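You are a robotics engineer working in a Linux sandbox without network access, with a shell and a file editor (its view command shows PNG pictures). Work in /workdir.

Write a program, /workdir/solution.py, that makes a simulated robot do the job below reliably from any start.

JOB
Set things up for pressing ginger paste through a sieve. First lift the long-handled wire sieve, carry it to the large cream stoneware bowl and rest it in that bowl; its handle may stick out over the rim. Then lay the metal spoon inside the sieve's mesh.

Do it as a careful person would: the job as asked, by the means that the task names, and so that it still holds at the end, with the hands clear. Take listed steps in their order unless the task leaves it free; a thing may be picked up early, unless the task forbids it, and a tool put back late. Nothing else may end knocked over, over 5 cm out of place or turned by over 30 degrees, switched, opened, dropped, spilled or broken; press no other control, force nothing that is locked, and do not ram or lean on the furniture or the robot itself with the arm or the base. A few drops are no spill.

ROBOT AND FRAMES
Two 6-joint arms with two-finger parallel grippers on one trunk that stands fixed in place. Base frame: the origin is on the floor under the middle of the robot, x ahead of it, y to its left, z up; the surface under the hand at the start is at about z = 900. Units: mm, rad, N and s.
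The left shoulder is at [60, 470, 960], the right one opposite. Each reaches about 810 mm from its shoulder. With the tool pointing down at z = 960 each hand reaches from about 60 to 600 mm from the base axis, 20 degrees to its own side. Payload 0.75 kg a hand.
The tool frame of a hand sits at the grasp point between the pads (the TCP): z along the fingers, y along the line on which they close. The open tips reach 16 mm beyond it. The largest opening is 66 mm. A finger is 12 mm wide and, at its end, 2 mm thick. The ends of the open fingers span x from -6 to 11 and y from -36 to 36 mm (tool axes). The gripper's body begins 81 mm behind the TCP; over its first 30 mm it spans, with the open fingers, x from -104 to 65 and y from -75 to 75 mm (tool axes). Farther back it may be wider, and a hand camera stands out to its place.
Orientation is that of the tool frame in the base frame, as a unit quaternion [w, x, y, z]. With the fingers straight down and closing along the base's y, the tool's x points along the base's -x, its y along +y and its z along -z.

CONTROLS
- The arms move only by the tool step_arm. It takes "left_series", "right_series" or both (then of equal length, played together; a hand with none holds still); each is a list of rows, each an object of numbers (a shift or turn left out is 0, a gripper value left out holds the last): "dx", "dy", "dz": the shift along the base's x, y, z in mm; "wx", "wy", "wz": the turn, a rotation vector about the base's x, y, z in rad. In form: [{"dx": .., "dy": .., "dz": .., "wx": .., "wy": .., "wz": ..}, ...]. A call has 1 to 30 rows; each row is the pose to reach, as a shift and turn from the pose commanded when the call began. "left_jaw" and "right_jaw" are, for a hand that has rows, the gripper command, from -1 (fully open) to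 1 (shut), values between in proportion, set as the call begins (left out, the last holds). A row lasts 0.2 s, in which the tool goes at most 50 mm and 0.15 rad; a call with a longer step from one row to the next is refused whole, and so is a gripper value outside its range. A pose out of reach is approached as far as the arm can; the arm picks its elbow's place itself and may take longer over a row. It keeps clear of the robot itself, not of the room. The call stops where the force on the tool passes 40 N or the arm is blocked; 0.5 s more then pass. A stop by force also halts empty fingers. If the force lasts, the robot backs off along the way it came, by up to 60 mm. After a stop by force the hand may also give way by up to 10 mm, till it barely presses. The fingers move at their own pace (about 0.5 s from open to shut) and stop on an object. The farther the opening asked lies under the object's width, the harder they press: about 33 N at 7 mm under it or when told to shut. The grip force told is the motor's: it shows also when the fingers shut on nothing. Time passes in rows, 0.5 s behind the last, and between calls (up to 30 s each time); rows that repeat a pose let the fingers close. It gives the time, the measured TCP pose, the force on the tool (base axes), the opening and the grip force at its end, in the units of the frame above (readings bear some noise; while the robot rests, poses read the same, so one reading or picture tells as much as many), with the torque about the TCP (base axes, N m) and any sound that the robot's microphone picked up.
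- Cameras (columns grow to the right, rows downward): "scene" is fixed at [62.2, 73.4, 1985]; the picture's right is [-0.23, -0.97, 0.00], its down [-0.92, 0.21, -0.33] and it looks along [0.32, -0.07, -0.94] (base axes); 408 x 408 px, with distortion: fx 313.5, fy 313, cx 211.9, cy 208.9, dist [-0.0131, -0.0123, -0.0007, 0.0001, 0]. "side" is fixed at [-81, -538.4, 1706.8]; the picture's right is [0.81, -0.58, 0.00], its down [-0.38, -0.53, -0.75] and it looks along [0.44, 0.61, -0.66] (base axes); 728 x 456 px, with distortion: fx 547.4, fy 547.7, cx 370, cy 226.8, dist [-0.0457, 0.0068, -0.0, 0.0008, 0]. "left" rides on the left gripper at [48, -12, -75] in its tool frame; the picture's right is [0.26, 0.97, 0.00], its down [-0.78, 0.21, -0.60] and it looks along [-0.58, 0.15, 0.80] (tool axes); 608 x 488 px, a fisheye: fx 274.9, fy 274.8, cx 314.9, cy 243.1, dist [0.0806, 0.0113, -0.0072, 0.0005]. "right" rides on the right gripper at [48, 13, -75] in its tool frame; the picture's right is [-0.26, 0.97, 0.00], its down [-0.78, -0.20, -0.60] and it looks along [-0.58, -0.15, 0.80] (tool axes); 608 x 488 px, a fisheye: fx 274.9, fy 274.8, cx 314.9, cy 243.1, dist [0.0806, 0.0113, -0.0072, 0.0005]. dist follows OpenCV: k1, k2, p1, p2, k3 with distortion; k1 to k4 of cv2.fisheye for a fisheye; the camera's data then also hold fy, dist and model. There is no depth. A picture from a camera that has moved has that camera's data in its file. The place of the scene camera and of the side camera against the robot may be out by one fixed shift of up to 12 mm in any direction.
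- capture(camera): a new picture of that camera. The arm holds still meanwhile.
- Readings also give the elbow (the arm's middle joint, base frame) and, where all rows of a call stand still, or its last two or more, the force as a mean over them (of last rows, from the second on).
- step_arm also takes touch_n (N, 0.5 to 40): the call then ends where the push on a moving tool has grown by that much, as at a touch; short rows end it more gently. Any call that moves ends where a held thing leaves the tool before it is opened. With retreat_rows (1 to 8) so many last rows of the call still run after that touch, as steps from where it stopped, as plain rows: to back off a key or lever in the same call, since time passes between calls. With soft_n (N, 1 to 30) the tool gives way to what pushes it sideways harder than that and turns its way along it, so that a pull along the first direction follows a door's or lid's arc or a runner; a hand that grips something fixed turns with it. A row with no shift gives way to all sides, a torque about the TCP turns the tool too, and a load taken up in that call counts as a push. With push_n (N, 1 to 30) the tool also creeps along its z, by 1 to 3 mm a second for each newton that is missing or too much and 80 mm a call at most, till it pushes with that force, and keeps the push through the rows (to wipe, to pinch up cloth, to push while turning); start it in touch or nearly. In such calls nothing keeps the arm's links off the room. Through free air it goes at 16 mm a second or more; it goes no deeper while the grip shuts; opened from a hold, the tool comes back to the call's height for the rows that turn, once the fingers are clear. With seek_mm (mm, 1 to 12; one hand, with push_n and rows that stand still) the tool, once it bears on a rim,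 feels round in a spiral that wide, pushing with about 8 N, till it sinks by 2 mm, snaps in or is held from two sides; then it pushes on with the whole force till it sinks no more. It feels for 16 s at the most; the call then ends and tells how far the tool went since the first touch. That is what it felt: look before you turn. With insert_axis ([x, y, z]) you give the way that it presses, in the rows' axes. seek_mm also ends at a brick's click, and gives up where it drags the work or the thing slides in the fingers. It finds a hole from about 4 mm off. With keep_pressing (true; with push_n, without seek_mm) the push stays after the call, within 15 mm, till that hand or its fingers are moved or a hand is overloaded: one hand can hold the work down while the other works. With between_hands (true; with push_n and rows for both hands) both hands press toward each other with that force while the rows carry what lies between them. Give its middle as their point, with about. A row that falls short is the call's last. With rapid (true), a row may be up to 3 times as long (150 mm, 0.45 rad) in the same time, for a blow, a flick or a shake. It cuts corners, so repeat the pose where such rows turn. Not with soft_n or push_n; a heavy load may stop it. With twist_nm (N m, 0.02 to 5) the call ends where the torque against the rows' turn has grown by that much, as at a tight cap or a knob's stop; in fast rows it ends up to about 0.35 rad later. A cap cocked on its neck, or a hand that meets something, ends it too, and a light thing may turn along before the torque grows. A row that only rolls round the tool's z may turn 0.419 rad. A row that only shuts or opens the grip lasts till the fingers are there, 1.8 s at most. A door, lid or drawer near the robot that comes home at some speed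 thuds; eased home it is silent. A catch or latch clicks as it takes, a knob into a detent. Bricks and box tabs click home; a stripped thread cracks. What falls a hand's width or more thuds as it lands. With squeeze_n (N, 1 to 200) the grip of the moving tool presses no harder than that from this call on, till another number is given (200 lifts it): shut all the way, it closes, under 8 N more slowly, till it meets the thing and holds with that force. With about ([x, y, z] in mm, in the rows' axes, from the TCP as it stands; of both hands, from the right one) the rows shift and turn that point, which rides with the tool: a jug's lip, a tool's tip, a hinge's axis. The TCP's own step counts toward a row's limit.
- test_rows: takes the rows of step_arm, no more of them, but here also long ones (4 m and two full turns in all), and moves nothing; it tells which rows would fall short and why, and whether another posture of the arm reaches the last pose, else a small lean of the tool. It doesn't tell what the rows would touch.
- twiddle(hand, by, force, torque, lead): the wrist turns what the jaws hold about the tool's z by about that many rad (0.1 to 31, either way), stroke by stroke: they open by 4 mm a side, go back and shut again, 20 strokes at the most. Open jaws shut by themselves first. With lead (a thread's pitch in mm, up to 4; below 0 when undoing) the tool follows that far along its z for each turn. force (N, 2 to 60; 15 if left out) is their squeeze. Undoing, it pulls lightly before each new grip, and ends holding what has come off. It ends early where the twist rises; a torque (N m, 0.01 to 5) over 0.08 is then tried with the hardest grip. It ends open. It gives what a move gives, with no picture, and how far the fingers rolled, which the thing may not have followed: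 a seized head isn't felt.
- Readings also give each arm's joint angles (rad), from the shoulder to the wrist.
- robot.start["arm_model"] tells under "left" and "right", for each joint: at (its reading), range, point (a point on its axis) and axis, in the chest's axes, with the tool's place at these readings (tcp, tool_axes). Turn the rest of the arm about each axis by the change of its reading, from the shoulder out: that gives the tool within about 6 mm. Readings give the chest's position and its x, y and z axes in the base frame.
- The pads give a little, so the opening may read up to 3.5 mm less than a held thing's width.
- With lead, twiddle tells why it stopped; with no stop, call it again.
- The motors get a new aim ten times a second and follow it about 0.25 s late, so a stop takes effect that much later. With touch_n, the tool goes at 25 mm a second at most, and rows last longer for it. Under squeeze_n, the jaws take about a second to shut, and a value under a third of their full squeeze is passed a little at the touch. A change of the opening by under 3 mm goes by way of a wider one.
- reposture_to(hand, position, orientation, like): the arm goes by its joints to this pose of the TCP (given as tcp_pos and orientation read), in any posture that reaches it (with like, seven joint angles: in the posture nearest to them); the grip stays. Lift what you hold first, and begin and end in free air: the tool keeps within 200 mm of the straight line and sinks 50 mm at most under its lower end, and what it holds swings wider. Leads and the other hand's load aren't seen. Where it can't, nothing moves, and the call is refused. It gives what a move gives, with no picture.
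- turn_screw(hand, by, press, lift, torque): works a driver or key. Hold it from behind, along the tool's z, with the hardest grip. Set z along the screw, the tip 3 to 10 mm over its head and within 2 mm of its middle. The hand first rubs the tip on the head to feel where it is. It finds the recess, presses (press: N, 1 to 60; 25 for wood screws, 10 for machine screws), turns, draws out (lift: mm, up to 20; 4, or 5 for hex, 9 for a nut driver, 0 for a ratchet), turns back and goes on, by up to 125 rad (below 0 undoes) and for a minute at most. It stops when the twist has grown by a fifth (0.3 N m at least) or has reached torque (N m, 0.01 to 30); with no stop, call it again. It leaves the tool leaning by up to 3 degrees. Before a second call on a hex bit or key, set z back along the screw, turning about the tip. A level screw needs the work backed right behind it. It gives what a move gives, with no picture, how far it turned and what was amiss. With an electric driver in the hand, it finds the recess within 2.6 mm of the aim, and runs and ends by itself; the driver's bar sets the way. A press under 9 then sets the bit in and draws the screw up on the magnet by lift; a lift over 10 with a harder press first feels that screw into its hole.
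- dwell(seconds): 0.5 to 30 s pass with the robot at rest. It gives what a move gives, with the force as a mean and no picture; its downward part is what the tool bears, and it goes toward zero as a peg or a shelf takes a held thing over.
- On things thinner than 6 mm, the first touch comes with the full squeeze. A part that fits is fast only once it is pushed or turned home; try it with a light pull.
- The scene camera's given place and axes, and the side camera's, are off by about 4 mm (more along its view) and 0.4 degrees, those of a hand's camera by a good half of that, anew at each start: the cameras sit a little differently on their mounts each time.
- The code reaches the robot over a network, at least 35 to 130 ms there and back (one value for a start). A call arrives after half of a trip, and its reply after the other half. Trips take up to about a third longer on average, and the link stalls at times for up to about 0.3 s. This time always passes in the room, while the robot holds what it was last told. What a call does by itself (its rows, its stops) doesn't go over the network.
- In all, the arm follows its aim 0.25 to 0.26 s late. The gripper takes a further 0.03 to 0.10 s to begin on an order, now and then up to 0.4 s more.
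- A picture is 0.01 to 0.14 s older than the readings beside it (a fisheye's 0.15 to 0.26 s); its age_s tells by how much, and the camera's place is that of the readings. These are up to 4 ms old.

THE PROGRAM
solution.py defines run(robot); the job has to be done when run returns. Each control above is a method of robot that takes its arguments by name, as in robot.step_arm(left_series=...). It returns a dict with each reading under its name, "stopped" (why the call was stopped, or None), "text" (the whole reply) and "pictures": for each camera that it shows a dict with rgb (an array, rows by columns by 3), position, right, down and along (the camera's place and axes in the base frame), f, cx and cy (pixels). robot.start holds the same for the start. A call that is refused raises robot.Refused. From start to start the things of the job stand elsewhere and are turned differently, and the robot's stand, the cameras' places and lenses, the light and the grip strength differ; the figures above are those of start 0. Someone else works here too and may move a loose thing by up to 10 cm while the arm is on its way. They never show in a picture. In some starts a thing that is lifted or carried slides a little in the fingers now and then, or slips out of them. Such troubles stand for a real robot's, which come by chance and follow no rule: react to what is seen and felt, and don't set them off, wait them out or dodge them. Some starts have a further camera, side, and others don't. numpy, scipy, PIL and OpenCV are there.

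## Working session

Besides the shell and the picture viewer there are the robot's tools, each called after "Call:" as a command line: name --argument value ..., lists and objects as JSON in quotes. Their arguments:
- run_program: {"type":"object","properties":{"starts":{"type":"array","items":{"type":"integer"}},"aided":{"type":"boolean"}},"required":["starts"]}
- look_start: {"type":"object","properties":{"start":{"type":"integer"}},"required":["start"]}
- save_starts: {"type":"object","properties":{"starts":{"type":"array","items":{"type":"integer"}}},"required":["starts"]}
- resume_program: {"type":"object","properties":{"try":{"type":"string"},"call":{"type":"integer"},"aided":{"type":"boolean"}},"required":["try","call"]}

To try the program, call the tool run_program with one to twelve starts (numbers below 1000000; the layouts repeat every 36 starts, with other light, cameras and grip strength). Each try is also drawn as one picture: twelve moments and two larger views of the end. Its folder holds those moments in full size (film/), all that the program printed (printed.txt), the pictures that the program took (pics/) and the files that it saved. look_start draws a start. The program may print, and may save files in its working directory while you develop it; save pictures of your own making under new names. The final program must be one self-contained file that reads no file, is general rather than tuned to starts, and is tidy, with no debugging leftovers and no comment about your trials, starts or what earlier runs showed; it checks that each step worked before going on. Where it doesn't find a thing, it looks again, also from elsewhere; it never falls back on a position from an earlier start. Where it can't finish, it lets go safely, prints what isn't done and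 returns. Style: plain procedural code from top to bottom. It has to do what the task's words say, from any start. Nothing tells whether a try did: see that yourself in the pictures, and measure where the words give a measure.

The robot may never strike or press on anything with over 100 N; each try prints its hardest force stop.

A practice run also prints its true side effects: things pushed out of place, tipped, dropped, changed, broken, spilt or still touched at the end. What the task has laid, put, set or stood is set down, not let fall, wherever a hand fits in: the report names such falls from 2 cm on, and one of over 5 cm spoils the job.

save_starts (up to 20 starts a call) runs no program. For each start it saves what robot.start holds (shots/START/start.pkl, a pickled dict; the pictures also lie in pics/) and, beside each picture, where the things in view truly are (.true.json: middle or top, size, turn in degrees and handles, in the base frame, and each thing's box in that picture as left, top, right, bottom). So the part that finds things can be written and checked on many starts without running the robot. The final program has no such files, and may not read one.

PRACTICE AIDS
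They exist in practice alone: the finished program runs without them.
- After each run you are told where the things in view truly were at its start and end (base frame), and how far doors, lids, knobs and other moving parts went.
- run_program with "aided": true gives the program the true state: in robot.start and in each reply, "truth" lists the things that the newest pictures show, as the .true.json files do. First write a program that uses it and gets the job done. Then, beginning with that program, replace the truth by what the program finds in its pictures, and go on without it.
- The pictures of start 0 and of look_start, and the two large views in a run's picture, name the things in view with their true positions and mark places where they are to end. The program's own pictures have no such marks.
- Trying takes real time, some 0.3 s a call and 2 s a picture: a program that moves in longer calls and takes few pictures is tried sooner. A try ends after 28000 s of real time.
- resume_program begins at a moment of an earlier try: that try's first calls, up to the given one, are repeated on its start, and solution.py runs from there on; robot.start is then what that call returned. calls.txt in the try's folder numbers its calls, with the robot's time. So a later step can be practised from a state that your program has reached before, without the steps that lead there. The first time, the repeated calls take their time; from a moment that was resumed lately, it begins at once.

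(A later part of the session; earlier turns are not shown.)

```bash
cd /workdir; cat src/2_plan.py src/3_move.py
```

```text
# Planning

BOWL_WALL = np.vstack([ring(r, z=z) for r, z in ((128, 0), (121, 0), (121, -25), (113, -50), (101, -75), (83, -100))])
HAND_BODY = np.r_[balls(grid([0], [-50, -25, 0, 25, 50], [103]), 29), balls(grid([-12, 12], [-30, 30], [62]), 17),
                  balls(grid([0], [-24, 24], [32]), 13), balls(grid([-55], [-12, 12], [82]), 13),
                  balls([(-38, 0, 102)], 14), balls(grid([52, 80], [0], [108]), 28),
                  balls(grid([5], [0], [135, 157, 179, 200]), 26)]
FOREARM_RADII = np.array([22, 22, 22, 22, 22, 22, 24, 34, 42, 42])
LEANING = 46.0  # angle of the hand to the sieve at which the end of the handle bears on the hand
TIPPED = np.array([0, 0, 7, 0, -14.7, 0])  # from the sieve standing on its mesh to its handle lying on the counter
FINGERTIPS = balls(grid([0], [-22, 22], [-9, 8]), 7)
SIEVE_FRAME = np.r_[ring(88, count=36), grid(np.arange(100, 239, 11.5), [-11, 11], [0]), grid([-104], [-12, 12], [0])]
SIEVE_SOLID = np.r_[balls(SIEVE_FRAME[::2], 4), balls(np.r_[ring(45, z=-35, count=8), [(0, 0, -50)]], 30)]
SPOON_SOLID = np.r_[balls(grid(np.arange(-90, 31, 20), [0], [7]), 6), balls(grid([50, 76], [0], [10]), 18)]


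def arm_joints(hand, poses):
    """Wrist, elbow, the wrist's distance from the shoulder, and its bend and twist in degrees."""
    _, across, back = turns(poses).as_matrix().transpose(2, 0, 1)
    wrist = poses[:, :3] + WRIST * back
    span = np.linalg.norm(wrist - SHOULDER[hand], axis=1, keepdims=True)
    out = (wrist - SHOULDER[hand]) / span
    up = ([0, 0, 1] - out * out[:, 2:]) / np.sqrt(1 - out[:, 2:] ** 2)
    along = np.minimum((span ** 2 + UPPER_ARM ** 2 - FOREARM ** 2) / (2 * span), UPPER_ARM)
    elbow = SHOULDER[hand] + along * out + np.sqrt(UPPER_ARM ** 2 - along ** 2) * up
    hinge = np.cross(back, wrist - elbow)
    bend = np.arctan2(np.linalg.norm(hinge, axis=1), ((elbow - wrist) * back).sum(1))
    twist = np.arctan2((np.cross(hinge, across) * back).sum(1), (hinge * across).sum(1))
    return wrist, elbow, span[:, 0], np.degrees(bend), np.degrees(twist)


def bearing(hand, poses):
    return np.degrees(np.arctan2(poses[..., 1] - SHOULDER[hand][1], poses[..., 0] - SHOULDER[hand][0]))


def reachable(hand, poses):
    _, _, span, bend, twist = arm_joints(hand, poses)
    twist = np.maximum(np.abs(twist), np.abs(wrap(poses[:, 3] - bearing(hand, poses))))
    return (span < STRETCH + 1) & (span > 280) & (bend > 17) & (bend < 121) & (twist < 160)


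def overreach(hand, poses, stretch):
    """The level shift by which each wrist lies beyond that stretch of the arm."""
    wrist = arm_joints(hand, poses)[0] - SHOULDER[hand]
    allowed = np.sqrt(np.maximum(stretch ** 2 - wrist[:, 2:] ** 2, 1))
    return wrist * [1, 1, 0] * np.maximum(1 - allowed / np.linalg.norm(wrist[:, :2], axis=1, keepdims=True), 0)


def drawn_in(hand, poses, stretch=STRETCH):
    """The poses, leant and then moved toward the shoulder where the arm is too short for them."""
    lean = np.cross(overreach(hand, poses, stretch), [0, 0, 1]) / WRIST
    lean /= np.maximum(np.linalg.norm(lean, axis=1, keepdims=True) / 0.2, 1)
    poses = posed(poses[:, :3], Rot.from_rotvec(lean) * turns(poses))
    return posed(poses[:, :3] - overreach(hand, poses, stretch), turns(poses))


def gap(tree, centres, radii):
    return (np.minimum(tree.query(centres, distance_upper_bound=80)[0], 80) - radii).min(-1)


def clearance(hand, poses, tree):
    """The least room in mm round hand and forearm at each pose; far below zero if out of reach."""
    room = np.full(len(poses), -200.0)
    ok = reachable(hand, poses)
    if ok.any():
        wrist, elbow = arm_joints(hand, poses[ok])[:2]
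        forearm = wrist[:, None] + np.linspace(0.1, 1, 10)[:, None] * (elbow - wrist)[:, None]
        body = placed(poses[ok], HAND_BODY)
        floor = (body[..., 2] - HAND_BODY[:, 3]).min(1) - COUNTER
        room[ok] = np.min([gap(tree, body, HAND_BODY[:, 3]), gap(tree, forearm, FOREARM_RADII), floor], axis=0)
    return room


def crowding(room):
    return np.exp(np.minimum((15 - room) / 7, 20))


def between(hand, start, goal, count):
    """Poses from start to goal, swinging round the shoulder."""
    ends = np.array([start, goal], float)
    angle = bearing(hand, ends)
    polar = np.c_[angle, apart(ends, SHOULDER[hand]), ends[:, 2], wrap(ends[:, 3] - angle), ends[:, 4:]]
    a, r, z, twist, pitch, roll = np.linspace(*polar, count + 1)[1:].T
    x, y = SHOULDER[hand][0] + r * np.cos(np.radians(a)), SHOULDER[hand][1] + r * np.sin(np.radians(a))
    return drawn_in(hand, np.c_[x, y, z, a + twist, pitch, roll])


def headroom(hand, poses, tree, load):
    """Like clearance, but with the fingertips and with what they hold."""
    parts = FINGERTIPS if load is None else np.r_[FINGERTIPS, load]
    return np.minimum(clearance(hand, poses, tree), gap(tree, placed(poses, parts), parts[:, 3]))


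def lookout(hand, goal, middle, tree, load=None):
    """A roomy pose near the goal in which the fingers, and so the camera, point at the middle of a thing."""
    turn, pitch, share, back = grid(np.arange(-40, 41, 20), np.arange(-6, 49, 6), [0.3, 0.6, 0.9], [120, 150, 180]).T
    aims = np.c_[goal[:3] + share[:, None] * (middle[:3] - goal[:3]), goal[3] + turn, pitch, 0 * turn]
    poses = chain(aims, back[:, None] * [0, 0, 1, 0, 0, 0])
    off = (1 - share) * apart(goal, middle)
    cost = (turn / 30) ** 2 + ((pitch - min(goal[4], 30)) / 20) ** 2 + (off / 70) ** 2 + back / 60
    return poses[(cost + crowding(headroom(hand, poses, tree, load) - 8)).argmin()]


def overlook(job, tree):
    """The hand that can look most squarely into the sieve, and its pose for that."""
    yaw, pitch, back = grid(np.arange(-90, 91, 15), np.arange(-6, 49, 6), [130, 160]).T
    poses = chain(np.c_[np.tile(job["sieve"][:3], (len(yaw), 1)), yaw, pitch, 0 * yaw], back[:, None] * [0, 0, 1, 0, 0, 0])
    eye = chain(invert(job["sieve"]), chain(poses, [-48, 0, 75, 0, 0, 0]))
    slant = apart(eye, [0, 0]) / eye[:, 2]
    cost = np.array([(slant / 0.3) ** 2 + crowding(headroom(hand, poses, tree, None) - 15) + stance_cost(hand, poses, tree)
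                     for hand in HANDS])
    hand, best = np.unravel_index(cost.argmin(), cost.shape)
    return HANDS[hand], poses[best]


def threshold(hand, goal, tree):
    """The roomiest pose a few centimetres short of the goal."""
    poses = np.array([raised(chain(goal, [0, 0, back, 0, 0, 0]), up) for back, up in ((55, 0), (40, 15), (20, 30), (0, 45))])
    poses = drawn_in(hand, poses)
    return poses[np.minimum(clearance(hand, poses, tree), 15).argmax()]


def route(hand, start, goal, tree, load=None):
    """Corners of the roomiest way up, across and down, and the least room along it."""
    best = None
    for height in np.arange(max(start[2], goal[2]), max(start[2], goal[2], 1190) + 1, 20):
        corners = [start, raised(start, height - start[2]), raised(goal, height - goal[2]), goal]
        corners[1:] = *drawn_in(hand, np.array(corners[1:3]), EASY_STRETCH), *drawn_in(hand, goal[None])
        poses = np.vstack([between(hand, a, b, n) for a, b, n in zip(corners, corners[1:], (6, 30, 6))])
        room = headroom(hand, poses, tree, load)
        cost = crowding(room - 10).sum() + height / 15
        if best is None or cost < best[0]:
            best = cost, corners[1:], room.min()
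    return best[1:]


def stance_cost(hand, poses, tree):
    """Low where the hand has room and the arm some reach and twist to spare."""
    _, _, span, _, twist = arm_joints(hand, poses)
    return crowding(clearance(hand, poses, tree)) + crowding(STRETCH - span + 8) / 2 + (twist / 140) ** 6


def grips_of(name):
    """Poses of a hand in the frame of the lying thing, and how much each is disliked."""
    if name == "sieve":
        grips = grid([116], [0], [2], [180], np.arange(-5, 38, 3), [0])
        return grips, ((grips[:, 4] - 22) / 22) ** 2
    grips = grid([-70, -50, -30, -12, 0, 10, 20, 63], [0], [16], [0, 180], np.r_[-8:33:8, 36:53:4], [0])
    return grips, np.minimum(((grips[:, 0] - 8) / 22) ** 2, 2 + np.abs(grips[:, 0]) / 40) + ((grips[:, 4] - 15) / 40) ** 2


def carried(name, grips):
    """The grips as they are once the thing hangs in the hand: the spoon lines up, the sieve leans on the hand."""
    grips = np.array(grips, float)
    grips[..., 3], grips[..., 5] = 180 * np.round(grips[..., 3] / 180), 0
    if name == "sieve":
        grips[..., 4] = LEANING
    return grips


def rests_of(job, name):
    """Poses in which the thing lies at its goal, and how much each is disliked."""
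    if name == "sieve":
        yaw, pitch = grid(np.arange(-180, 180, 5), [13, 16, 19, 22, 25]).T
        rests = chain(np.c_[np.tile(job["bowl"][:3], (len(yaw), 1)), yaw, 0 * yaw, 0 * yaw], [13, 0, -27, 0, 0, 0])
        rests[:, 4] = pitch
        return rests, ((pitch - 26) / 6) ** 2  # with the handle high, the mesh lands before the fingers meet the rim
    side, slope, roll = grid(np.arange(-180, 180, 10), [12, 20, 28], [-36, -18, 0, 18, 36]).T
    rests = spoon_across(job["sieve"], side, slope, 0)
    rests[:, 5] = roll
    room = gap(cKDTree(placed(job["bowl"], BOWL_WALL)), placed(rests, SPOON_SOLID), SPOON_SOLID[:, 3])
    return rests, ((slope - 25) / 14) ** 2 + (side / 180) ** 2 + (roll / 28) ** 2 + crowding(room + 16)


def on_counter(name, x, y, yaw):
    z, pitch = (80, -6.3) if name == "sieve" else (0, 0)
    return np.stack(np.broadcast_arrays(x, y, COUNTER + z, yaw, pitch, 0), -1).astype(float)


def surroundings(job, *names):
    """A search tree of the clutter, the bowl and the named things."""
    shapes = {"sieve": SIEVE_FRAME, "spoon": SPOON_SOLID}
    parts = [placed(job[name], shapes[name]) for name in names if job[name] is not None]
    return cKDTree(np.vstack([job["clutter"], placed(job["bowl"], BOWL_WALL), *parts]))


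def obstacles(job, name):
    return surroundings(job, "sieve") if name == "spoon" else surroundings(job)


def pair_costs(hand, things, grips, tree):
    """The stance cost of each grip (columns) on each pose of a thing (rows)."""
    poses = chain(np.repeat(things, len(grips), 0), np.tile(grips, (len(things), 1)))
    return stance_cost(hand, poses, tree).reshape(len(things), len(grips))


def spare_places(job, name, count):
    """Random clear poses on the counter, among the places where the things first stood."""
    x, y = (RNG.dirichlet([0.6] * len(job["ground"]), count) @ job["ground"]).T
    places = on_counter(name, x, y, RNG.uniform(-180, 180, count))
    solid = SIEVE_SOLID if name == "sieve" else SPOON_SOLID
    points = placed(places, solid)
    clear = gap(surroundings(job, "spoon" if name == "sieve" else "sieve"), points, solid[:, 3]) > 22
    return places[clear & ((name == "sieve") | (points[..., 0].min(1) > job["ground"][:, 0].min() - 40))]


def plan_move(job, name):
    """The best way on: cost, hand, its pose on the lying thing, and where to regrip (None: straight to the goal)."""
    tree = obstacles(job, name)
    grips, dislike = grips_of(name)
    dislike = dislike + job["setbacks"] * RNG.random(len(grips))
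    rests, rest_cost = rests_of(job, name)
    skews = grid([0], [0], [0], np.arange(-40, 41, 10), [0], [-28, -14, 0, 14, 28]) if name == "spoon" else np.zeros((1, 6))
    tried = grips[:, None] + skews
    loose = (name == "spoon") * (np.abs(grips[:, 0]) > 25)  # held by head or tail, it is only shifted low over the counter
    picks, finish, options = {}, {}, []
    for hand in HANDS:
        cost = pair_costs(hand, job[name][None], tried.reshape(-1, 6), tree).reshape(len(grips), -1)
        cost += (skews[:, 3] / 24) ** 2 + (skews[:, 5] / 16) ** 2
        picks[hand] = cost.min(1) + dislike, tried[np.arange(len(grips)), cost.argmin(1)]
        finish[hand] = (pair_costs(hand, rests, carried(name, grips), tree) + rest_cost[:, None]).min(0) + 40 * loose
        total = picks[hand][0] + finish[hand]
        options.append((total.min(), hand, picks[hand][1][total.argmin()], None))
    places = spare_places(job, name, 2500)[:1200]
    if min(option[0] for option in options) > 5 and len(places):
        onward = np.full(len(places), np.inf)
        for hand in HANDS:
            good = np.argsort(finish[hand] + dislike)[:40]
            cost = pair_costs(hand, places, grips[good], tree) + (finish[hand] + dislike)[good]
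            onward = np.minimum(onward, cost.min(1))
        order = np.argsort(onward)[:300]
        for hand in HANDS:
            good = np.argsort(picks[hand][0])[:50]
            total = pair_costs(hand, places[order], grips[good], tree) + picks[hand][0][good] + onward[order, None] + 2.5
            place, grip = np.unravel_index(total.argmin(), total.shape)
            options.append((total.min(), hand, picks[hand][1][good[grip]], places[order[place]]))
    return min(options, key=lambda option: option[0])


def plan_rest(job, name, hand, grip):
    """The cost and the pose of the best way to lay the held thing at its goal."""
    rests, rest_cost = rests_of(job, name)
    cost = stance_cost(hand, chain(rests, grip), obstacles(job, name)) + rest_cost
    return cost.min(), rests[cost.argmin()]


# Moving

def hand_pose(job, hand):
    w, x, y, z = job["reading"][hand + "_orientation"]
    return posed(job["reading"][hand + "_tcp_pos"], Rot.from_quat([x, y, z, w]) * TOOL_DOWN)


def play(job, hand, poses, **options):
    """One call that takes the hand through the poses; False if it was stopped."""
    start = hand_pose(job, hand)
    shifts = np.c_[poses[:, :3] - start[:3], (turns(poses) * turns(start).inv()).as_rotvec()]
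    rows = [dict(zip(("dx", "dy", "dz", "wx", "wy", "wz"), row.tolist())) for row in shifts]
    try:
        job["reading"] = job["robot"].step_arm(**{hand + "_series": rows}, **options)
    except job["robot"].Refused:
        return False
    return not job["reading"]["stopped"]


def glide(job, hand, goal, step=30, **options):
    """Move to the goal at about step mm a row; False if the move was stopped."""
    for _ in range(4):
        start = hand_pose(job, hand)
        trace = np.vstack([start, between(hand, start, goal, 20)])
        length = np.linalg.norm(np.diff(trace[:, :3], axis=0), axis=1).max()
        angle = (turns(trace[1:]) * turns(trace[:-1]).inv()).magnitude().max()
        count = int(20 * max(length, 300 * angle) / step) + 1
        poses = between(hand, start, goal, count)[:29]
        if play(job, hand, np.vstack([poses, poses[-1]]), **options):
            if count <= 29:
                return True
        elif arm_joints(hand, hand_pose(job, hand)[None])[2][0] < EASY_STRETCH - 5:
            break
    return False


def settle(job, hand, goal, step=15, within=2.5):
    """Move to the goal and take up what the soft joints leave over."""
    for _ in range(3):
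        if not glide(job, hand, goal, step):
            return False
        if np.linalg.norm(hand_pose(job, hand)[:3] - drawn_in(hand, goal[None])[0, :3]) < within:
            break
    return True


def set_jaws(job, hand, width, squeeze=200, rows=5):
    poses = np.tile(hand_pose(job, hand), (rows, 1))
    return play(job, hand, poses, squeeze_n=squeeze, **{hand + "_jaw": 1 - width / 33})


def travel(job, hand, goal, tree, load=None):
    """Go to the goal over whatever stands in the way."""
    corners, _ = route(hand, hand_pose(job, hand), goal, tree, load)
    for corner in corners[:2]:
        if np.linalg.norm(corner[:3] - hand_pose(job, hand)[:3]) > 8 and not glide(job, hand, corner):
            return False
    return settle(job, hand, goal, 20)


def bear_down(job, hand, **options):
    """Let the hand creep down for a moment, or keep it lightly on what it has met."""
    return play(job, hand, np.tile(hand_pose(job, hand), (7, 1)), push_n=3, insert_axis=[0, 0, -1], **options)


def touch_down(job, hand, goal, height, beyond=30):
    """Lower the hand from that height over the goal till it bears on something or is that far beyond the goal."""
    if not settle(job, hand, raised(goal, height), 12):
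        return False
    while hand_pose(job, hand)[2] > goal[2] - beyond:
        top = hand_pose(job, hand)[2]
        if not bear_down(job, hand):
            return False
        if top - hand_pose(job, hand)[2] < 2:
            break
    return True


def lift(job, hand, mm):
    goal = drawn_in(hand, raised(hand_pose(job, hand), mm)[None], STRETCH if mm < 50 else EASY_STRETCH)[0]
    return settle(job, hand, goal, 12, within=12)


def park(job, hand):
    """Raise the empty hand and take it aside, out of the cameras' sight lines."""
    if np.linalg.norm(hand_pose(job, hand)[:3] - PARK[hand][:3]) > 40:
        lift(job, hand, max(1180 - hand_pose(job, hand)[2], 0))
        glide(job, hand, PARK[hand], 40, **{hand + "_jaw": -1})
```

```bash
cd /workdir; cat src/4_act.py; cat src/debug.py; cat build.sh lg.sh
```

```text
# Looking

def picture(job, name):
    view = dict(job["robot"].capture(camera=name)["pictures"][name], weight=1.0)
    mask = np.pad(np.ones(np.subtract(view["rgb"].shape[:2], 2), np.uint8), 1)
    if name in HANDS:
        mask &= past_fingers(view, hand_pose(job, name), job["reading"][name + "_grip_width"])
    return dict(view, field=feature_field(view["rgb"], mask))


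def room_views(job):
    return [picture(job, name) for name in job["robot"].start["pictures"] if name not in HANDS]


def seek(job, finder, views, least):
    """The pose that the finder gives; where the views don't show the thing, the hands look from elsewhere."""
    pose, score = finder(views)
    for y, pitch in ((250, 20), (100, 35)):
        for hand, side in zip(HANDS, (-1, 1)):
            if score < least:
                glide(job, hand, np.array([350, side * y, 1200, -40 * side, pitch, 0.0]))
                pose, score = finder([picture(job, hand)])
                park(job, hand)
    return pose if score >= least else None


def beside(views, job, *names):
    """The views with the named things blanked out."""
    outlines = {"bowl": [np.r_[ring(136), ring(80, z=-125)]],
                "sieve": [np.r_[ring(94), ring(50, z=-70)], grid([-112, 244], [-18, 18], [0])]}
    for name in names:
        for outline in outlines[name]:
            views = without(views, placed(job[name], outline))
    return views


def survey(job):
    """Park the hands and find bowl, sieve and clutter; gives the room's views with these blanked, or None."""
    for hand in HANDS:
        park(job, hand)
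    fixed = room_views(job)
    job["bowl"] = seek(job, find_bowl, fixed, 0.55)
    if job["bowl"] is None:
        return None
    inside = find_sieve_in_bowl(fixed, job["bowl"])
    job["sieve"] = seek(job, lambda views: max(inside, find_sieve(beside(views, job, "bowl")), key=lambda fit: fit[1]),
                        fixed, 0.33)
    if job["sieve"] is None:
        return None
    if job["ground"] is None:
        job["ground"] = np.array([job["bowl"], *chain(job["sieve"], grid([-60, 150], *[[0]] * 5))])[:, :2]
    marks = np.r_[shifted(BOWL_RIM, job["bowl"]), shifted(SIEVE_WIRE, job["sieve"])]
    views = beside(fixed + [aligned(picture(job, hand), marks) for hand in HANDS], job, "bowl", "sieve")
    job["clutter"] = np.zeros((0, 3))
    for name in CLUTTER:
        pose, score = find_clutter(views, name, job["ground"][:3])
        if score > 0.3:
            solid = placed(pose, CLUTTER[name][2])
            job["clutter"], views = np.r_[job["clutter"], solid], without(views, solid)
    return views[:len(fixed)]


def sight(job, hand, name, close=False):
    """Where the hand's camera sees the thing, near where it is thought to be; None if it isn't there."""
    view, pose = picture(job, hand), job[name]
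    if name == "bowl":
        search = bowl_outline(view["position"] - pose[:3]), [pose], 0, 6
    elif name == "spoon":
        search = (SPOON, [pose], 0, 3) if close else (SPOON, [pose], 32, 1.5)
    elif in_bowl(job):
        search = SIEVE, [pose], 16, 6
    else:
        search = SIEVE, [on_counter(name, *pose[[0, 1, 3]]) + tip for tip in (0, TIPPED)], 24, 5
    seen, score = find_near(view, *search)
    if score < 0.2:
        return None
    if name != "sieve" or in_bowl(job):
        return np.r_[seen[:2], pose[2], pose[3] if close or name == "bowl" else seen[3], pose[4:]]
    lying = on_counter(name, 0, 0, seen[3]) + TIPPED * (seen[4] + pose[4] < -30) + [0, 0, 0, 0, 0, np.clip(seen[5], -5, 5)]
    lying[:2] = (chain(seen, [116, 0, 0, 0, 0, 0]) - chain(lying, [116, 0, 0, 0, 0, 0]))[:2]
    return lying


def locate_spoon(job, views):
    """The spoon on the counter, but not at a place where a hand has twice looked for it in vain."""
    def finder(views):
        for pose in job["mirages"]:
            if (apart(job["mirages"], pose) < 30).sum() > 1:
                views = without(views, placed(pose, ring(100, 30)))
        return find_spoon(views, job["ground"][:3])
    return seek(job, finder, views, 0.2)


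def spoon_in_mesh(job):
    """Look into the sieve from above."""
    tree = surroundings(job, "sieve")
    hand, pose = overlook(job, tree)
    travel(job, hand, pose, tree)
    view = picture(job, hand)
    park(job, hand)
    sieve, score = find_near(view, SIEVE, [job["sieve"]], 16, 6)
    return score > 0.2 and find_spoon_in_sieve(view, sieve)[1] > 0.33


def in_bowl(job):
    return apart(job["sieve"], job["bowl"]) < 45


def shift_all(job, name, seen):
    """Bring the places from the room's cameras into line with where a hand sees one of the things."""
    shift = (seen - job[name]) * [1, 1, 0, 0, 0, 0]
    for key in ("bowl", "sieve", "spoon", "via"):
        if job[key] is not None:
            job[key] = job[key] + shift
    job["clutter"], job[name] = job["clutter"] + shift[:3], seen


def bowl_marks(job):
    return [find_bowl([view]) for view in room_views(job)]


def follow_bowl(job, name):
    """Shift the goal of the named thing as far as the room's cameras have seen the bowl move; True if it has."""
    marks = bowl_marks(job)
    score, old, new = max(((min(a[1], b[1]), a[0], b[0]) for a, b in zip(job["marks"], marks)), key=lambda mark: mark[0])
    if score < 0.45 or apart(old, new) < 10:
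        return False
    job["marks"] = marks
    for key in ("bowl", "sieve") if name == "spoon" else ("bowl",):
        job[key] = job[key] + (new - old) * [1, 1, 0, 0, 0, 0]
    return True


# Handling

def holds(job, hand, name):
    """A spoon gripped on its edge is too thin to show in the opening, but it raises the grip force."""
    width, force = job["reading"][hand + "_grip_width"], job["reading"][hand + "_grasp_force"]
    if name == "sieve":
        return 16 < width < 34
    return 0.8 < width < 42 or (width < 42 and force > 1.07 * job["idle force"][hand])


def inspect_goal(job, hand, name, grip):
    """Look at where the thing is to go with the hand still empty; gives the pose seen, or None."""
    target, tree = TARGET[name], surroundings(job, "sieve")
    goal = chain(plan_rest(job, name, hand, carried(name, grip))[1], carried(name, grip))
    if not travel(job, hand, lookout(hand, goal, job[target], tree), tree):
        return None
    job["marks"] = bowl_marks(job)
    seen = sight(job, hand, target)
    if seen is None or apart(seen, job[target]) > 45:
        return None
    shift_all(job, target, seen)
    return seen


def approach(job, hand, name, grip):
    """Bring the hand close to the thing, correcting its place on the way; False if it isn't found there."""
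    tree = surroundings(job, "sieve")
    middle = chain(job[name], [50 if name == "sieve" else 20, 0, 0, 0, 0, 0])
    if not travel(job, hand, lookout(hand, chain(job[name], grip), middle, tree), tree):
        return False
    seen = sight(job, hand, name)
    if seen is None or apart(seen, job[name]) > 45 or abs(wrap(seen[3] - job[name][3])) > 20:
        job["mirages"] += [job[name]] if name == "spoon" else []
        return False
    shift_all(job, name, seen)
    set_jaws(job, hand, 54 if name == "sieve" else 66 if grip[0] > 30 else 42, rows=2)
    for _ in range(2):
        if not settle(job, hand, threshold(hand, chain(job[name], grip), obstacles(job, name)), 20):
            return False
        seen = sight(job, hand, name, close=True)
        change = np.inf if seen is None else apart(chain(seen, grip), chain(job[name], grip))
        if change > 32:
            return False
        shift_all(job, name, seen)
        if change < 10:
            break
    return True


def hanging(pose):
    """The height of the hand at which the mesh just meets the counter while the sieve leans on the hand."""
    return COUNTER + 82 + 117 * np.sin(np.radians(LEANING - pose[4]))


def grip_sieve(job, hand, grip):
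    """Raise the handle in a light grip, so that it turns till its end bears on the hand, and only then grip hard."""
    goal = chain(job["sieve"], grip)
    if not (settle(job, hand, goal, 10) and set_jaws(job, hand, 0, squeeze=12) and holds(job, hand, "sieve")):
        return False
    settle(job, hand, raised(goal, hanging(goal) + 6 - goal[2]), 10)
    return set_jaws(job, hand, 0)


def grip_spoon(job, hand, grip):
    """Shut the fingers in two stages, with their tips kept on the counter."""
    return (touch_down(job, hand, chain(job["spoon"], grip), 12)
            and bear_down(job, hand, **{hand + "_jaw": 1 - (48 if grip[0] > 30 else 16) / 33})
            and bear_down(job, hand, **{hand + "_jaw": 1}))


def pick_up(job, hand, name, grip):
    """Shut the hand on the thing and lift it a little; True if it is held."""
    shut = grip_sieve(job, hand, grip) if name == "sieve" else grip_spoon(job, hand, grip)
    if not (shut and holds(job, hand, name)):
        return False
    lift(job, hand, 35)
    return holds(job, hand, name)


def load_of(name, grip):
    """The held thing as balls in the hand's frame; the sieve may hang a little lower than it should."""
    solid, sags = (SIEVE_SOLID, (0, 9)) if name == "sieve" else (SPOON_SOLID, (0,))
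    return np.vstack([np.c_[placed(invert(carried(name, grip) + [0, 0, 0, 0, sag, 0]), solid), solid[:, 3]] for sag in sags])


def carry(job, hand, name, grip, goal):
    return travel(job, hand, goal, obstacles(job, name), load_of(name, grip)) and holds(job, hand, name)


def let_go(job, hand):
    """Ease the grip so that the thing settles, then open and draw the hand off."""
    set_jaws(job, hand, 0, squeeze=2)
    set_jaws(job, hand, min(job["reading"][hand + "_grip_width"] + 22, 66))
    lift(job, hand, 70)


def set_aside(job, hand, name, grip, place):
    """Set the held thing down on the counter."""
    goal = chain(place, np.r_[grip[:3], carried(name, grip)[3], grip[4:]])
    height = hanging(goal) - goal[2] if name == "sieve" else 0
    for _ in range(2):
        if holds(job, hand, name) and not carry(job, hand, name, grip, raised(goal, height + 28)):
            lift(job, hand, 30)
        else:
            break
    if holds(job, hand, name) and name == "sieve":
        settle(job, hand, raised(goal, height - 12), 10)
        set_jaws(job, hand, 0, squeeze=5)
        settle(job, hand, goal, 8)
    elif holds(job, hand, name):
        touch_down(job, hand, goal, 14)
    let_go(job, hand)


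def lay_in(job, hand, name, grip):
    """Carry the held thing over its goal and lower it in; False if it didn't get there."""
    for _ in range(4):
        cost, rest = plan_rest(job, name, hand, carried(name, grip))
        goal = chain(rest, carried(name, grip))
        if cost > 150 or not carry(job, hand, name, grip, raised(goal, 135 if name == "sieve" else 75)):
            return False
        if follow_bowl(job, name):
            continue
        if name == "spoon":
            return touch_down(job, hand, goal, 40, -6)
        return settle(job, hand, raised(goal, 20), 12) and set_jaws(job, hand, 0, squeeze=9) and touch_down(job, hand, goal, 20)
    return False


def move(job, name):
    """One go at the thing: to its goal, or to a place where it can be gripped better."""
    cost, hand, grip, job["via"] = plan_move(job, name)
    if cost > 150:
        return
    set_jaws(job, hand, 0)
    job["idle force"][hand] = job["reading"][hand + "_grasp_force"]
    set_jaws(job, hand, 66, rows=2)
    aim = inspect_goal(job, hand, name, grip) if job["via"] is None else job[TARGET[name]]
    if aim is None or not approach(job, hand, name, grip):
        job["setbacks"] += 0.5
        return
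    home, held = job[name], pick_up(job, hand, name, grip)
    if held and job["via"] is not None:
        set_aside(job, hand, name, grip, job["via"])
        return
    if held:
        job["carried"] = name
        shift_all(job, TARGET[name], aim)
    if held and lay_in(job, hand, name, grip):
        let_go(job, hand)
    else:
        job["setbacks"] += 1
        set_aside(job, hand, name, grip, home)


def run(robot):
    job = {"robot": robot, "reading": robot.start, "ground": None, "via": None, "carried": None,
           "idle force": {}, "mirages": [], "setbacks": 0}
    trouble = "it did not work out in twelve goes"
    for _ in range(12):
        views = survey(job)
        if views is None:
            trouble = "the bowl or the sieve is nowhere to be seen"
            break
        if in_bowl(job):
            if job["carried"] == "spoon" and spoon_in_mesh(job):
                print("Done: the sieve rests in the bowl and the spoon lies in its mesh.")
                return
            job["spoon"] = locate_spoon(job, views)
            if job["spoon"] is None:
                trouble = "the spoon is nowhere to be seen"
                break
        else:
            pose, score = find_spoon(views, job["ground"][:3])
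            job["spoon"] = pose if score > 0.2 else None
        if job["spoon"] is not None:
            job["ground"] = np.r_[job["ground"], job["spoon"][None, :2]][:4]
        move(job, "spoon" if in_bowl(job) else "sieve")
    for hand in HANDS:
        park(job, hand)
    placed_sieve = views is not None and in_bowl(job)
    print("Not done:", "the spoon is not in the sieve;" if placed_sieve else "sieve and spoon are not in place;", trouble)


np.set_printoptions(suppress=True, precision=0, linewidth=200)
import io, time as _time
TR = {}
LOG = []
def log(*a):
    b = io.StringIO(); print(*a, file=b); LOG.append(' '.join(b.getvalue().split()).replace('[ ', '[').replace('. ', ' ').replace('.]', ']'))
    open('log.txt', 'w').write('\n'.join(LOG) + '\n')
def truth(n):
    k = {'bowl': 'stoneware mixing bowl'}.get(n, n); t = TR.get(k)
    if t is None: return np.zeros(6) * np.nan
    if n == 'bowl': return np.r_[t['centre'][:2], 1025, 0, 0, 0]
    m = np.array(t['centre']); v = np.array(t['handles'][0]) - m
    if n == 'sieve':
        from scipy.optimize import least_squares
        def res(a):
            R = turns(np.r_[0, 0, 0, a]); tilt = np.degrees(np.arccos(R.apply([0, 0, 1])[2]))
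            return np.r_[R.apply([108, 0, 15]) - v, tilt - t['tilt'], wrap(a[0] - t['yaw']), 0.02 * a[2]]
        a = min((least_squares(res, [t['yaw'], 1, r0]) for r0 in (-10, 10)), key=lambda s: s.cost).x
        return chain(chain(np.r_[m + v, a], [0, 0, 0, 0, -6.3, 0]), [-172, 0, 0, 0, 0, 0])
    return np.r_[m - [0, 0, 9], t['yaw'], np.degrees(np.arctan2(-v[2], np.hypot(v[0], v[1]))) - 2, t['tilt']]
def hook(name, after):
    f = globals()[name]
    def g(*a, **k):
        r = f(*a, **k); after(r, *a, **k); return r
    globals()[name] = g
def state(job, h):
    r = job['reading']; return 't%.0f %s %s w%.1f g%.0f F%s' % (r['t'], h[0], hand_pose(job, h), r[h + '_grip_width'], r[h + '_grasp_force'], np.array(r[h + '_force']))
def on_play(r, job, h, poses, **k):
    if not r: log('  STOP', state(job, h), 'goal', poses[-1], str(job['reading']['stopped'])[16:75])
    for l in job['reading']['text'].split('\n'):
        if 'sound' in l or 'heard' in l: log('  SOUND', l)
hook('play', on_play)
def on_settle(r, job, h, goal, *a, **k):
    e = hand_pose(job, h) - goal
    if np.linalg.norm(e[:3]) > 5: log('  short', wrap(e), 'of', goal)
hook('settle', on_settle)
hook('touch_down', lambda r, job, h, goal, *a: log('  touch', r, state(job, h), 'dz %.0f' % (hand_pose(job, h) - goal)[2]))
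hook('bear_down', lambda r, job, h, **k: k.get(h + '_jaw') == 1 and log('  shut', state(job, h)))
hook('lookout', lambda r, h, g, m, t, l=None: log('  lookout', r, 'room %.0f' % headroom(h, r[None], t, l)[0]))
hook('route', lambda r, *a, **k: r[1] < 8 and log('  route room %.0f top %.0f' % (r[1], r[0][0][2])))
hook('plan_move', lambda r, job, n: flush() or log('PLAN', n, 'cost %.1f' % r[0], r[1], r[2], 'via', r[3]))
hook('plan_rest', lambda r, job, n, h, g: log(' rest cost %.1f' % r[0], r[1], 'hand', chain(r[1], g)))
LAST = {}
hook('find_near', lambda r, *a: LAST.update(near=r, view=a[0], model=a[1]))
def on_sight(r, job, h, n, *a, **k):
    p, s = LAST['near']
    if n == 'sieve' and r is not None and not in_bowl(job): p = np.r_[r[:4], p[4:]]
    log('  sight', n, '%.2f' % s, p, 'err', wrap(p - truth(n)), 'pic', LAST['pic'])
    np.savez('fit%d.npz' % LAST['pic'], pose=p, model=LAST['model'], cam=h, truth=truth(n), name=n, guess=job[n], bowl=job['bowl'], width=job['reading'][h + '_grip_width'], hand=hand_pose(job, h))
hook('sight', on_sight)
for _n, _k in (('find_bowl', 'bowl'), ('find_sieve', 'sieve'), ('find_sieve_in_bowl', 'sieve'), ('find_spoon', 'spoon')):
    hook(_n, lambda r, *a, n=_n, k=_k: LAST.setdefault('s', []).append('%s %.2f %s' % (n[5:], r[1], wrap(r[0] - truth(k))[[0, 1, 3, 4]] if r[1] > .2 else '')))
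hook('find_spoon_in_sieve', lambda r, *a: log('  in mesh %.2f' % r[1], 'sieve %.2f' % LAST['near'][1], 'pic', LAST['pic']))
hook('find_clutter', lambda r, v, n, *a: LAST.setdefault('s', []).append('%s %.1f%s' % (n[:3], r[1], r[0][:2])))
def flush(*a, **k):
    if LAST.get('s'): log('SURVEY', ' | '.join(LAST.pop('s')))
hook('survey', flush)
hook('follow_bowl', lambda r, job, n: log('  follow', r, ' | '.join(LAST.pop('s', [])), 'held', wrap(chain(invert(truth(n)), hand_pose(job, LAST['h']))), 'pic', LAST['pic']))
hook('inspect_goal', lambda r, job, h, n, g: (LAST.update(h=h), log('  marks', ' | '.join(LAST.pop('s', [])))))
hook('seek', lambda r, job, f, v, least: least < 0.3 and flush())
def peek(job, h, what):
    job['robot'].capture(camera=h); log('  ' + what, 'in hand', wrap(chain(invert(truth('sieve')), hand_pose(job, h))), 'sieve', truth('sieve')[2:], state(job, h))
hook('set_jaws', lambda r, job, h, w, **k: w == 0 and 'squeeze' not in k and job['reading'][h + '_grip_width'] > 12 and peek(job, h, 'sq%d' % k.get('squeeze', 200)))
hook('let_go', lambda r, job, h: log('  let go', state(job, h)))
hook('lay_in', lambda r, job, h, n, g: log('  lay_in', r, state(job, h)))
hook('pick_up', lambda r, job, h, n, *a: log('  pick_up', r, state(job, h)))
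class Spy:
    def __init__(s, r): s.r, s.start, s.Refused, s.n = r, r.start, r.Refused, 0
    def capture(s, **k):
        r = s.r.capture(**k); s.n += 1; LAST['pic'] = s.n
        for t in r.get('truth', []): TR[t['name']] = t
        return r
    def step_arm(s, **k): s.n += 1; return s.r.step_arm(**k)
_run = run
def run(robot):
    try: _run(Spy(robot))
    finally: log('END sieve', truth('sieve'), 'spoon', truth('spoon'), 'bowl', truth('bowl')[:2])
#!/bin/sh
cd /workdir; cat src/0_head.py src/1_vision.py src/1b_find.py src/2_plan.py src/3_move.py src/4_act.py > solution.py
[ "$1" = clean ] || cat src/debug.py >> solution.py
python -m pyflakes solution.py 2>/dev/null || python -c "import ast;ast.parse(open('/workdir/solution.py').read())"
#!/bin/sh
# compact logs of a run batch
for d in runs/$1*; do echo "== $d"; grep -v "^SURVEY bowl\|^lookout.*room [1-9][0-9]\|^pick_up True\|^let go\|^lay_in True\|^marks\|^short \[-\?[0-9] -\?[0-9] -\?[0-9] " $d/log.txt | sed 's/ F\[[^]]*\]//; s/^sight \([a-z]*\) \([0-9.]*\) \[[^]]*\]/  see \1 \2/; s/bowl \([0-9.]*\) \[[^]]*\]/\1/g' | cut -c1-150 | grep "${2:-.}"; done
```

```bash
cd /workdir; ./lg.sh 026_start123; ./lg.sh 026_start122; cat summary.txt | cut -c1-200 | head -40
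```

```text
== runs/026_start123
SURVEY spoon 0.61 [10 -8 -2 -0]
PLAN sieve cost 1.0 right [116 0 2 180 22 0] via None
rest cost 0.8 [406 137 998 -120 22 0] hand [352 44 1043 60 24 0]
  see bowl 0.70 err [3 -6 -5 0 0 -1] pic 15
  see sieve 0.46 err [-1 -9 0 -2 3 -1] pic 20
  see sieve 0.43 err [-2 0 0 -1 2 -1] pic 23
STOP t53 r [398 -232 1027 89 28 1] w1.4 g0 goal [397 -233 1024 89 28 1] (right hand): the held thing left the tool; the commanded
pick_up False t55 r [398 -232 1026 89 28 1] w0.0 g7
SURVEY spoon 0.62 [10 -8 -2 -0]
PLAN sieve cost 1.2 right [116 0 2 180 13 0] via None
rest cost 0.8 [406 137 998 -120 22 0] hand [352 44 1043 60 24 0]
  see bowl 0.71 err [2 -5 -5 1 0 -2] pic 45
  see sieve 0.46 err [1 -9 0 -1 3 -2] pic 49
  see sieve 0.41 err [-8 -12 -1 -1 3 -4] pic 52
SURVEY spoon 0.58 [10 -8 -2 -0]
PLAN sieve cost 19.0 right [116 0 2 180 -2 0] via None
rest cost 0.8 [406 137 998 -120 22 0] hand [352 44 1043 60 24 0]
  see bowl 0.70 err [1 -6 -4 2 -0 -2] pic 65
  see sieve 0.45 err [4 -8 -0 -2 2 -4] pic 69
  see sieve 0.45 err [4 -2 -0 -1 1 -1] pic 73
sq200 in hand [124 3 5 174 38 7] sieve [990 -88 35 4] t152 r [451 -226 1065 89 4 -0] w25.4 g32
rest cost 0.7 [403 136 998 -120 22 0] hand [349 44 1043 60 24 0]
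short [-12 -24 -2 -0 11 0] of [349 44 1178 60 24 0]
follow False 0.64 | 0.56 held [123 3 5 174 40 5] pic 88
touch True t173 r [350 46 1042 60 24 -0] w25.7 g10 dz -2
SURVEY spoon 0.61 [10 -8 -2 -0]
PLAN spoon cost 28.4 right [63 0 16 220 52 28] via [408 -75 900 -90 0 0]
  see spoon 0.42 err [-4 -3 0 -1 3 -6] pic 110
  see spoon 0.31 err [-5 11 -6 3 1 1] pic 115
  see spoon 0.41 err [-11 4 -4 4 4 1] pic 119
touch True t231 r [579 59 933 12 51 29] w66.1 g0 dz 17
shut t235 r [580 59 934 13 51 29] w0.0 g26
pick_up False t235 r [580 59 934 13 51 29] w0.0 g26
SURVEY spoon 0.56 [15 -13 -3 2]
PLAN spoon cost 28.9 left [20 0 16 170 44 0] via None
rest cost 13.2 [411 142 978 -164 -2 0] hand [391 136 993 16 46 -0]
  see sieve 0.47 err [-12 11 -18 3 4 -7] pic 144
  see spoon 0.25 err [3 -3 0 -2 6 -18] pic 147
  see spoon 0.32 err [18 4 -2 -2 6 -18] pic 152
STOP t292 l [629 52 964 -43 45 -1] w41.9 g0 goal [636 60 961 -43 45 0] (left hand): the force on the tool passed its limit at 40
  see spoon 0.32 err [21 2 -4 -2 4 -16] pic 157
STOP t297 l [640 56 969 -42 47 -0] w41.9 g0 goal [639 58 928 -43 44 0] (left hand): the force on the tool passed its limit at 40
STOP t300 l [640 56 969 -42 47 -1] w41.9 g0 goal [639 58 928 -43 44 0] (left hand): the force on the tool passed its limit at 40
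short [0 -2 42 1 4 -1] of [639 58 928 -43 44 0]
touch True t304 l [639 56 969 -42 47 -0] w41.9 g0 dz 53
shut t308 l [639 56 968 -42 47 -1] w0.0 g26
pick_up False t308 l [639 56 968 -42 47 -1] w0.0 g26
SURVEY spoon 0.34 [7 -6 177 2]
PLAN spoon cost 56.6 left [-12 0 16 10 48 0] via None
rest cost 0.9 [436 106 981 32 -31 0] hand [434 105 1001 32 17 0]
  see sieve 0.49 err [-7 2 -13 2 2 -10] pic 186
  see spoon 0.22 err [-25 92 0 133 8 -19] pic 190
SURVEY spoon 0.33 [11 -7 177 2]
PLAN spoon cost 48.3 left [-12 0 16 10 48 0] via None
rest cost 0.9 [435 106 981 32 -31 0] hand [434 105 1001 32 17 0]
  see sieve 0.50 err [-9 2 -12 2 2 -9] pic 205
  see spoon 0.20 err [-30 114 -1 144 3 -18] pic 210
SURVEY spoon 0.14 | spoon 0.17 | spoon 0.22 [180 81 113 2]
PLAN spoon cost 1.7 left [0 0 16 0 8 0] via None
rest cost 0.7 [437 142 971 -47 -12 0] hand [439 140 987 -47 -4 0]
  see sieve 0.30 err [-7 -3 -1 1 3 -9] pic 233
  see spoon 0.20 err [-98 101 -0 123 6 -14] pic 238
SURVEY spoon 0.14 | spoon 0.14 | spoon 0.21 [179 96 113 2]
PLAN spoon cost 1.1 left [10 0 16 180 8 0] via None
rest cost 0.6 [452 96 983 77 -36 0] hand [456 113 990 -103 44 0]
  see sieve 0.57 err [-1 -10 12 -0 5 -7] pic 261
  see spoon 0.23 err [-98 26 -0 120 8 -13] pic 267
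short [2 0 11 0 0 -1] of [448 471 1180 82 6 -0]
SURVEY spoon 0.14 | spoon 0.14 | spoon 0.21 [-179 -23 114 2]
PLAN spoon cost 1.9 left [0 0 16 0 40 0] via None
rest cost 0.7 [435 106 981 32 -31 0] hand [442 111 994 32 9 0]
  see sieve 0.50 err [-9 3 -12 2 3 -9] pic 289
  see spoon 0.17 err [159 -15 -0 123 1 -11] pic 294
SURVEY spoon 0.08 | spoon 0.15 | spoon 0.23 [-97 114 -13 2]
PLAN spoon cost 12.7 left [10 0 16 210 32 28] via None
rest cost 4.4 [460 112 983 99 -26 0] hand [458 128 993 -81 58 0]
  see sieve 0.43 err [1 -10 9 1 5 -5] pic 316
  see spoon 0.22 err [-80 -177 -1 6 6 -18] pic 319
SURVEY spoon 0.03 | spoon 0.11 | spoon 0.25 [-41 -41 105 2]
PLAN spoon cost 15.4 right [0 0 16 200 40 -28] via [412 -145 900 -57 0 0]
  see spoon 0.22 err [-3 -36 -0 128 12 -23] pic 339
END sieve [458 139 995 -103 16 5] spoon [635 45 900 149 -2 17] bowl [449 148]
== runs/026_start122
SURVEY spoon 0.57 [-2 -5 -0 -0]
PLAN sieve cost 0.9 right [116 0 2 180 22 0] via None
rest cost 0.6 [443 104 998 -125 22 0] hand [382 17 1043 55 24 -0]
  see bowl 0.64 err [-0 -11 -4 -0 -0 -1] pic 16
  see sieve 0.40 err [-4 -6 0 1 1 -1] pic 21
  see sieve 0.32 err [-2 -2 0 1 1 -3] pic 26
SURVEY spoon 0.58 [-4 -5 -0 -0]
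PLAN sieve cost 22.2 right [116 0 2 180 25 0] via None
rest cost 0.6 [444 104 998 -125 22 0] hand [383 16 1043 55 24 -0]
  see bowl 0.64 err [-0 -10 -4 0 0 -1] pic 39
  see sieve 0.38 err [-2 -4 0 2 0 -3] pic 43
  see sieve 0.35 err [-2 5 0 2 -1 -1] pic 47
sq200 in hand [112 0 -2 175 49 6] sieve [990 -88 18 3] t98 r [461 -255 1022 91 31 1] w25.3 g24
rest cost 0.6 [442 99 998 -125 22 0] hand [381 12 1043 55 24 -0]
route room 6 top 1178
STOP t101 r [461 -254 1195 92 32 -2] w0.0 g20 goal [460 -255 1178 91 32 1] (right hand): the held thing left the tool; the commanded
short [-8 -16 -0 -0 11 0] of [381 12 1178 55 24 -0]
lay_in False t109 r [373 -4 1178 55 35 0] w0.0 g20
SURVEY spoon 0.53 [-4 -5 -0 -0]
PLAN sieve cost 89.2 left [116 0 2 180 31 0] via None
rest cost 0.1 [441 123 998 140 25 0] hand [361 190 1049 -40 21 0]
  see bowl 0.54 err [6 6 1 -0 -4 -0] pic 80
  see sieve 0.30 err [-7 1 1 -145 -30 9] pic 85
SURVEY spoon 0.51 [-5 -3 2 -0]
PLAN sieve cost 88.7 left [116 0 2 180 31 0] via None
rest cost 0.1 [441 123 998 140 25 0] hand [361 190 1049 -40 21 0]
  see bowl 0.53 err [6 5 1 -1 -4 -0] pic 99
  see sieve 0.32 err [-1 2 1 132 -32 -7] pic 103
SURVEY spoon 0.46 [-4 -5 -0 -0]
PLAN sieve cost 485165905.0 left [116 0 2 180 37 0] via None
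SURVEY spoon 0.47 [-4 -5 -0 -0]
PLAN sieve cost 485165960.6 left [116 0 2 180 37 0] via None
SURVEY spoon 0.53 [-5 -3 2 -0]
PLAN sieve cost 89.9 left [116 0 2 180 31 0] via None
rest cost 0.1 [441 123 998 140 25 0] hand [361 190 1049 -40 21 0]
  see bowl 0.55 err [5 6 0 2 -3 -1] pic 126
  see sieve 0.29 err [-5 4 1 -167 -31 7] pic 130
STOP t253 l [422 -56 1027 -74 56 -1] w53.6 g0 goal [421 -52 990 -68 52 -8] (left hand): the arm was blocked (hand on something outsid
short [1 -4 37 -7 4 6] of [421 -52 990 -68 52 -8]
SURVEY spoon 0.45 [-5 -5 0 -0]
PLAN sieve cost 485166228.4 left [116 0 2 180 37 0] via None
SURVEY spoon 0.47 [-5 -5 -0 -0]
PLAN sieve cost 485166237.0 left [116 0 2 180 37 0] via None
SURVEY spoon 0.46 [-3 -6 -0 -0]
PLAN sieve cost 485166230.2 left [116 0 2 180 37 0] via None
SURVEY spoon 0.47 [-3 -6 -0 -0]
PLAN sieve cost 485166029.8 left [116 0 2 180 37 0] via None
SURVEY spoon 0.46 [-4 -5 -0 -0]
PLAN sieve cost 485165946.5 left [116 0 2 180 37 0] via None
END sieve [464 -176 986 -85 19 -0] spoon [642 -52 900 5 0 0] bowl [452 120]
0 ['scene', 'right', 'left', 'side'] [  62.2   73.4 1985. ] (408, 408, 3) 313.5 [300.3, 470.3, 1157.6] [300.6, -470.5, 1158.0] [-0.0, 0.1, 960.2]
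     sieve [339.0, -202.0, 946.0] [347.0, 170.0, 93.0] -87.0 0 [900.0, 993.0] [[344.0, -310.0, 961.0]]
     stonew [357.0, 147.0, 962.0] [260.0, 256.0, 125.0] -174.0 0 [900.0, 1025.0] None
     spoon [587.0, -62.0, 909.0] [189.0, 39.0, 18.0] 19.0 0 [900.0, 918.0] [[562.0, -71.0, 908.0]]
1 ['scene', 'right', 'left', 'side'] [ 411.4  -71.2 2026.8] (408, 408, 3) 509.0 [300.3, 470.4, 1158.4] [276.5, -221.7, 1212.3] [-0.0, 0.1, 959.7]
     sieve [350.0, -230.0, 946.0] [347.0, 170.0, 93.0] -90.0 0 [900.0, 993.0] [[350.0, -338.0, 961.0]]
     stonew [400.0, 70.0, 962.0] [260.0, 256.0, 125.0] -90.0 0 [900.0, 1025.0] None
     spoon [579.0, -81.0, 909.0] [189.0, 39.0, 18.0] -94.0 0 [900.0, 918.0] [[581.0, -55.0, 908.0]]
2 ['scene', 'right', 'left', 'side'] [ 353.7   76.4 2044.2] (408, 408, 3) 556.6 [300.5, 469.9, 1158.2] [300.0, -470.0, 1158.4] [-0.0, -0.1, 959.9]
     sieve [400.0, -180.0, 946.0] [347.0, 170.0, 93.0] -90.0 0 [900.0, 993.0] [[400.0, -288.0, 961.0]]
     stonew [450.0, 120.0, 962.0] [260.0, 256.0, 125.0] -90.0 0 [900.0, 1025.0] None
     spoon [569.0, -116.0, 909.0] [189.0, 39.0, 18.0] 63.0 0 [900.0, 918.0] [[557.0, -140.0, 908.0]]
3 ['scene', 'right', 'left', 'side'] [ 601.4 -338.2 1996.9] (408, 408, 3) 419.8 [278.6, 219.0, 1212.6] [300.6, -470.3, 1158.5] [-0.1, -0.0, 959.9]
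     sieve [450.0, -30.0, 946.0] [347.0, 170.0, 93.0] -90.0 0 [900.0, 993.0] [[450.0, -138.0, 961.0]]
     stonew [450.0, 309.0, 962.0] [260.0, 256.0, 125.0] -83.0 0 [900.0, 1025.0] None
     spoon [630.0, 70.0, 909.0] [189.0, 39.0, 18.0] 0.0 0 [900.0, 918.0] [[604.0, 70.0, 908.0]]
4 ['scene', 'right', 'left', 'side'] [ 451.9  154.9 2023.6] (408, 408, 3) 487.0 [299.7, 469.8, 1158.3] [262.9, -237.8, 1212.8] [0.2, 0.1, 960.0]
     sieve [350.0, -230.0, 946.0] [347.0, 170.0, 93.0] -90.0 0 [900.0, 993.0] [[350.0, -338.0, 961.0]]
     stonew [367.0, 115.0, 962.0] [260.0, 256.0, 125.0] 172.0 0 [900.0, 1025.0] None
     spoon [515.0, -140.0, 909.0] [189.0, 39.0, 18.0] -74.0 0 [900.0, 918.0] [[508.0, -115.0, 908.0]]
5 ['scene', 'right', 'left', 'side'] [ 490.6  132.1 2018.9] (408, 408, 3) 529.9 [300.4, 469.6, 1158.0] [282.5, -213.3, 1212.5] [0.2, 0.1, 960.1]
     sieve [350.0, -230.0, 946.0] [347.0, 170.0, 93.0] -90.0 0 [900.0, 993.0] [[350.0, -338.0, 961.0]]
     stonew [400.0, 70.0, 962.0] [260.0, 256.0, 125.0] -90.0 0 [900.0, 1025.0] None
     spoon [582.0, -112.0, 909.0] [189.0, 39.0, 18.0] 180.0 0 [900.0, 918.0] [[608.0, -112.0, 908.0]]
6 ['scene', 'right', 'left', 'side'] [ 336.3  194.4 2034.4] (408, 408, 3) 556.6 [300.2, 469.8, 1158.0] [264.4, -236.1, 1212.7] [-0.1, 0.1, 960.0]
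     sieve [400.0, -280.0, 946.0] [347.0, 170.0, 93.0] -90.0 0 [900.0, 993.0] [[400.0, -388.0, 961.0]]
     stonew [450.0, 20.0, 962.0] [260.0, 256.0, 125.0] -90.0 0 [900.0, 1025.0] None
     spoon [647.0, -118.0, 909.0] [189.0, 39.0, 18.0] 85.0 0 [900.0, 918.0] [[645.0, -144.0, 908.0]]
7 ['scene', 'right', 'left', 'side'] [ 490.3  185.9 2011.6] (408, 408, 3) 470.1 [300.6, 469.7, 1158.2] [297.5, -192.6, 1212.2] [-0.0, 0.1, 960.1]
     sieve [350.0, -230.0, 946.0] [347.0, 170.0, 93.0] -90.0 0 [900.0, 993.0] [[350.0, -338.0, 961.0]]
     stonew [360.0, 114.0, 962.0] [260.0, 256.0, 125.0] -86.0 0 [900.0, 1025.0] None
     spoon [585.0, -90.0, 909.0] [189.0, 39.0, 18.0] -75.0 0 [900.0, 918.0] [[578.0, -65.0, 908.0]]
8 ['scene', 'right', 'left', 'side'] [ 316.3  101.6 2027.6] (408, 408, 3) 486.3 [300.0, 470.5, 1158.3] [293.0, -200.9, 1212.7] [-0.0, 0.1, 960.0]
     sieve [350.0, -230.0, 946.0] [347.0, 170.0, 93.0] -90.0 0 [900.0, 993.0] [[350.0, -338.0, 961.0]]
     stonew [375.0, 138.0, 962.0] [260.0, 256.0, 125.0] 83.0 0 [900.0, 1025.0] None
     spoon [592.0, -68.0, 909.0] [189.0, 39.0, 18.0] 78.0 0 [900.0, 918.0] [[587.0, -94.0, 908.0]]
9 ['scene', 'right', 'left', 'side'] [ 470.7  257.6 2014.6] (408, 408, 3) 530.1 [300.4, 470.1, 1158.1] [277.9, -313.0, 1237.8] [-0.2, -0.0, 959.9]
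     sieve [350.0, -280.0, 946.0] [347.0, 170.0, 93.0] -90.0 0 [900.0, 993.0] [[350.0, -388.0, 961.0]]
     stonew [400.0, 20.0, 962.0] [260.0, 256.0, 125.0] -90.0 0 [900.0, 1025.0] None
     spoon [588.0, -164.0, 909.0] [189.0, 39.0, 18.0] 179.0 0 [900.0, 918.0] [[614.0, -165.0, 908.0]]
```

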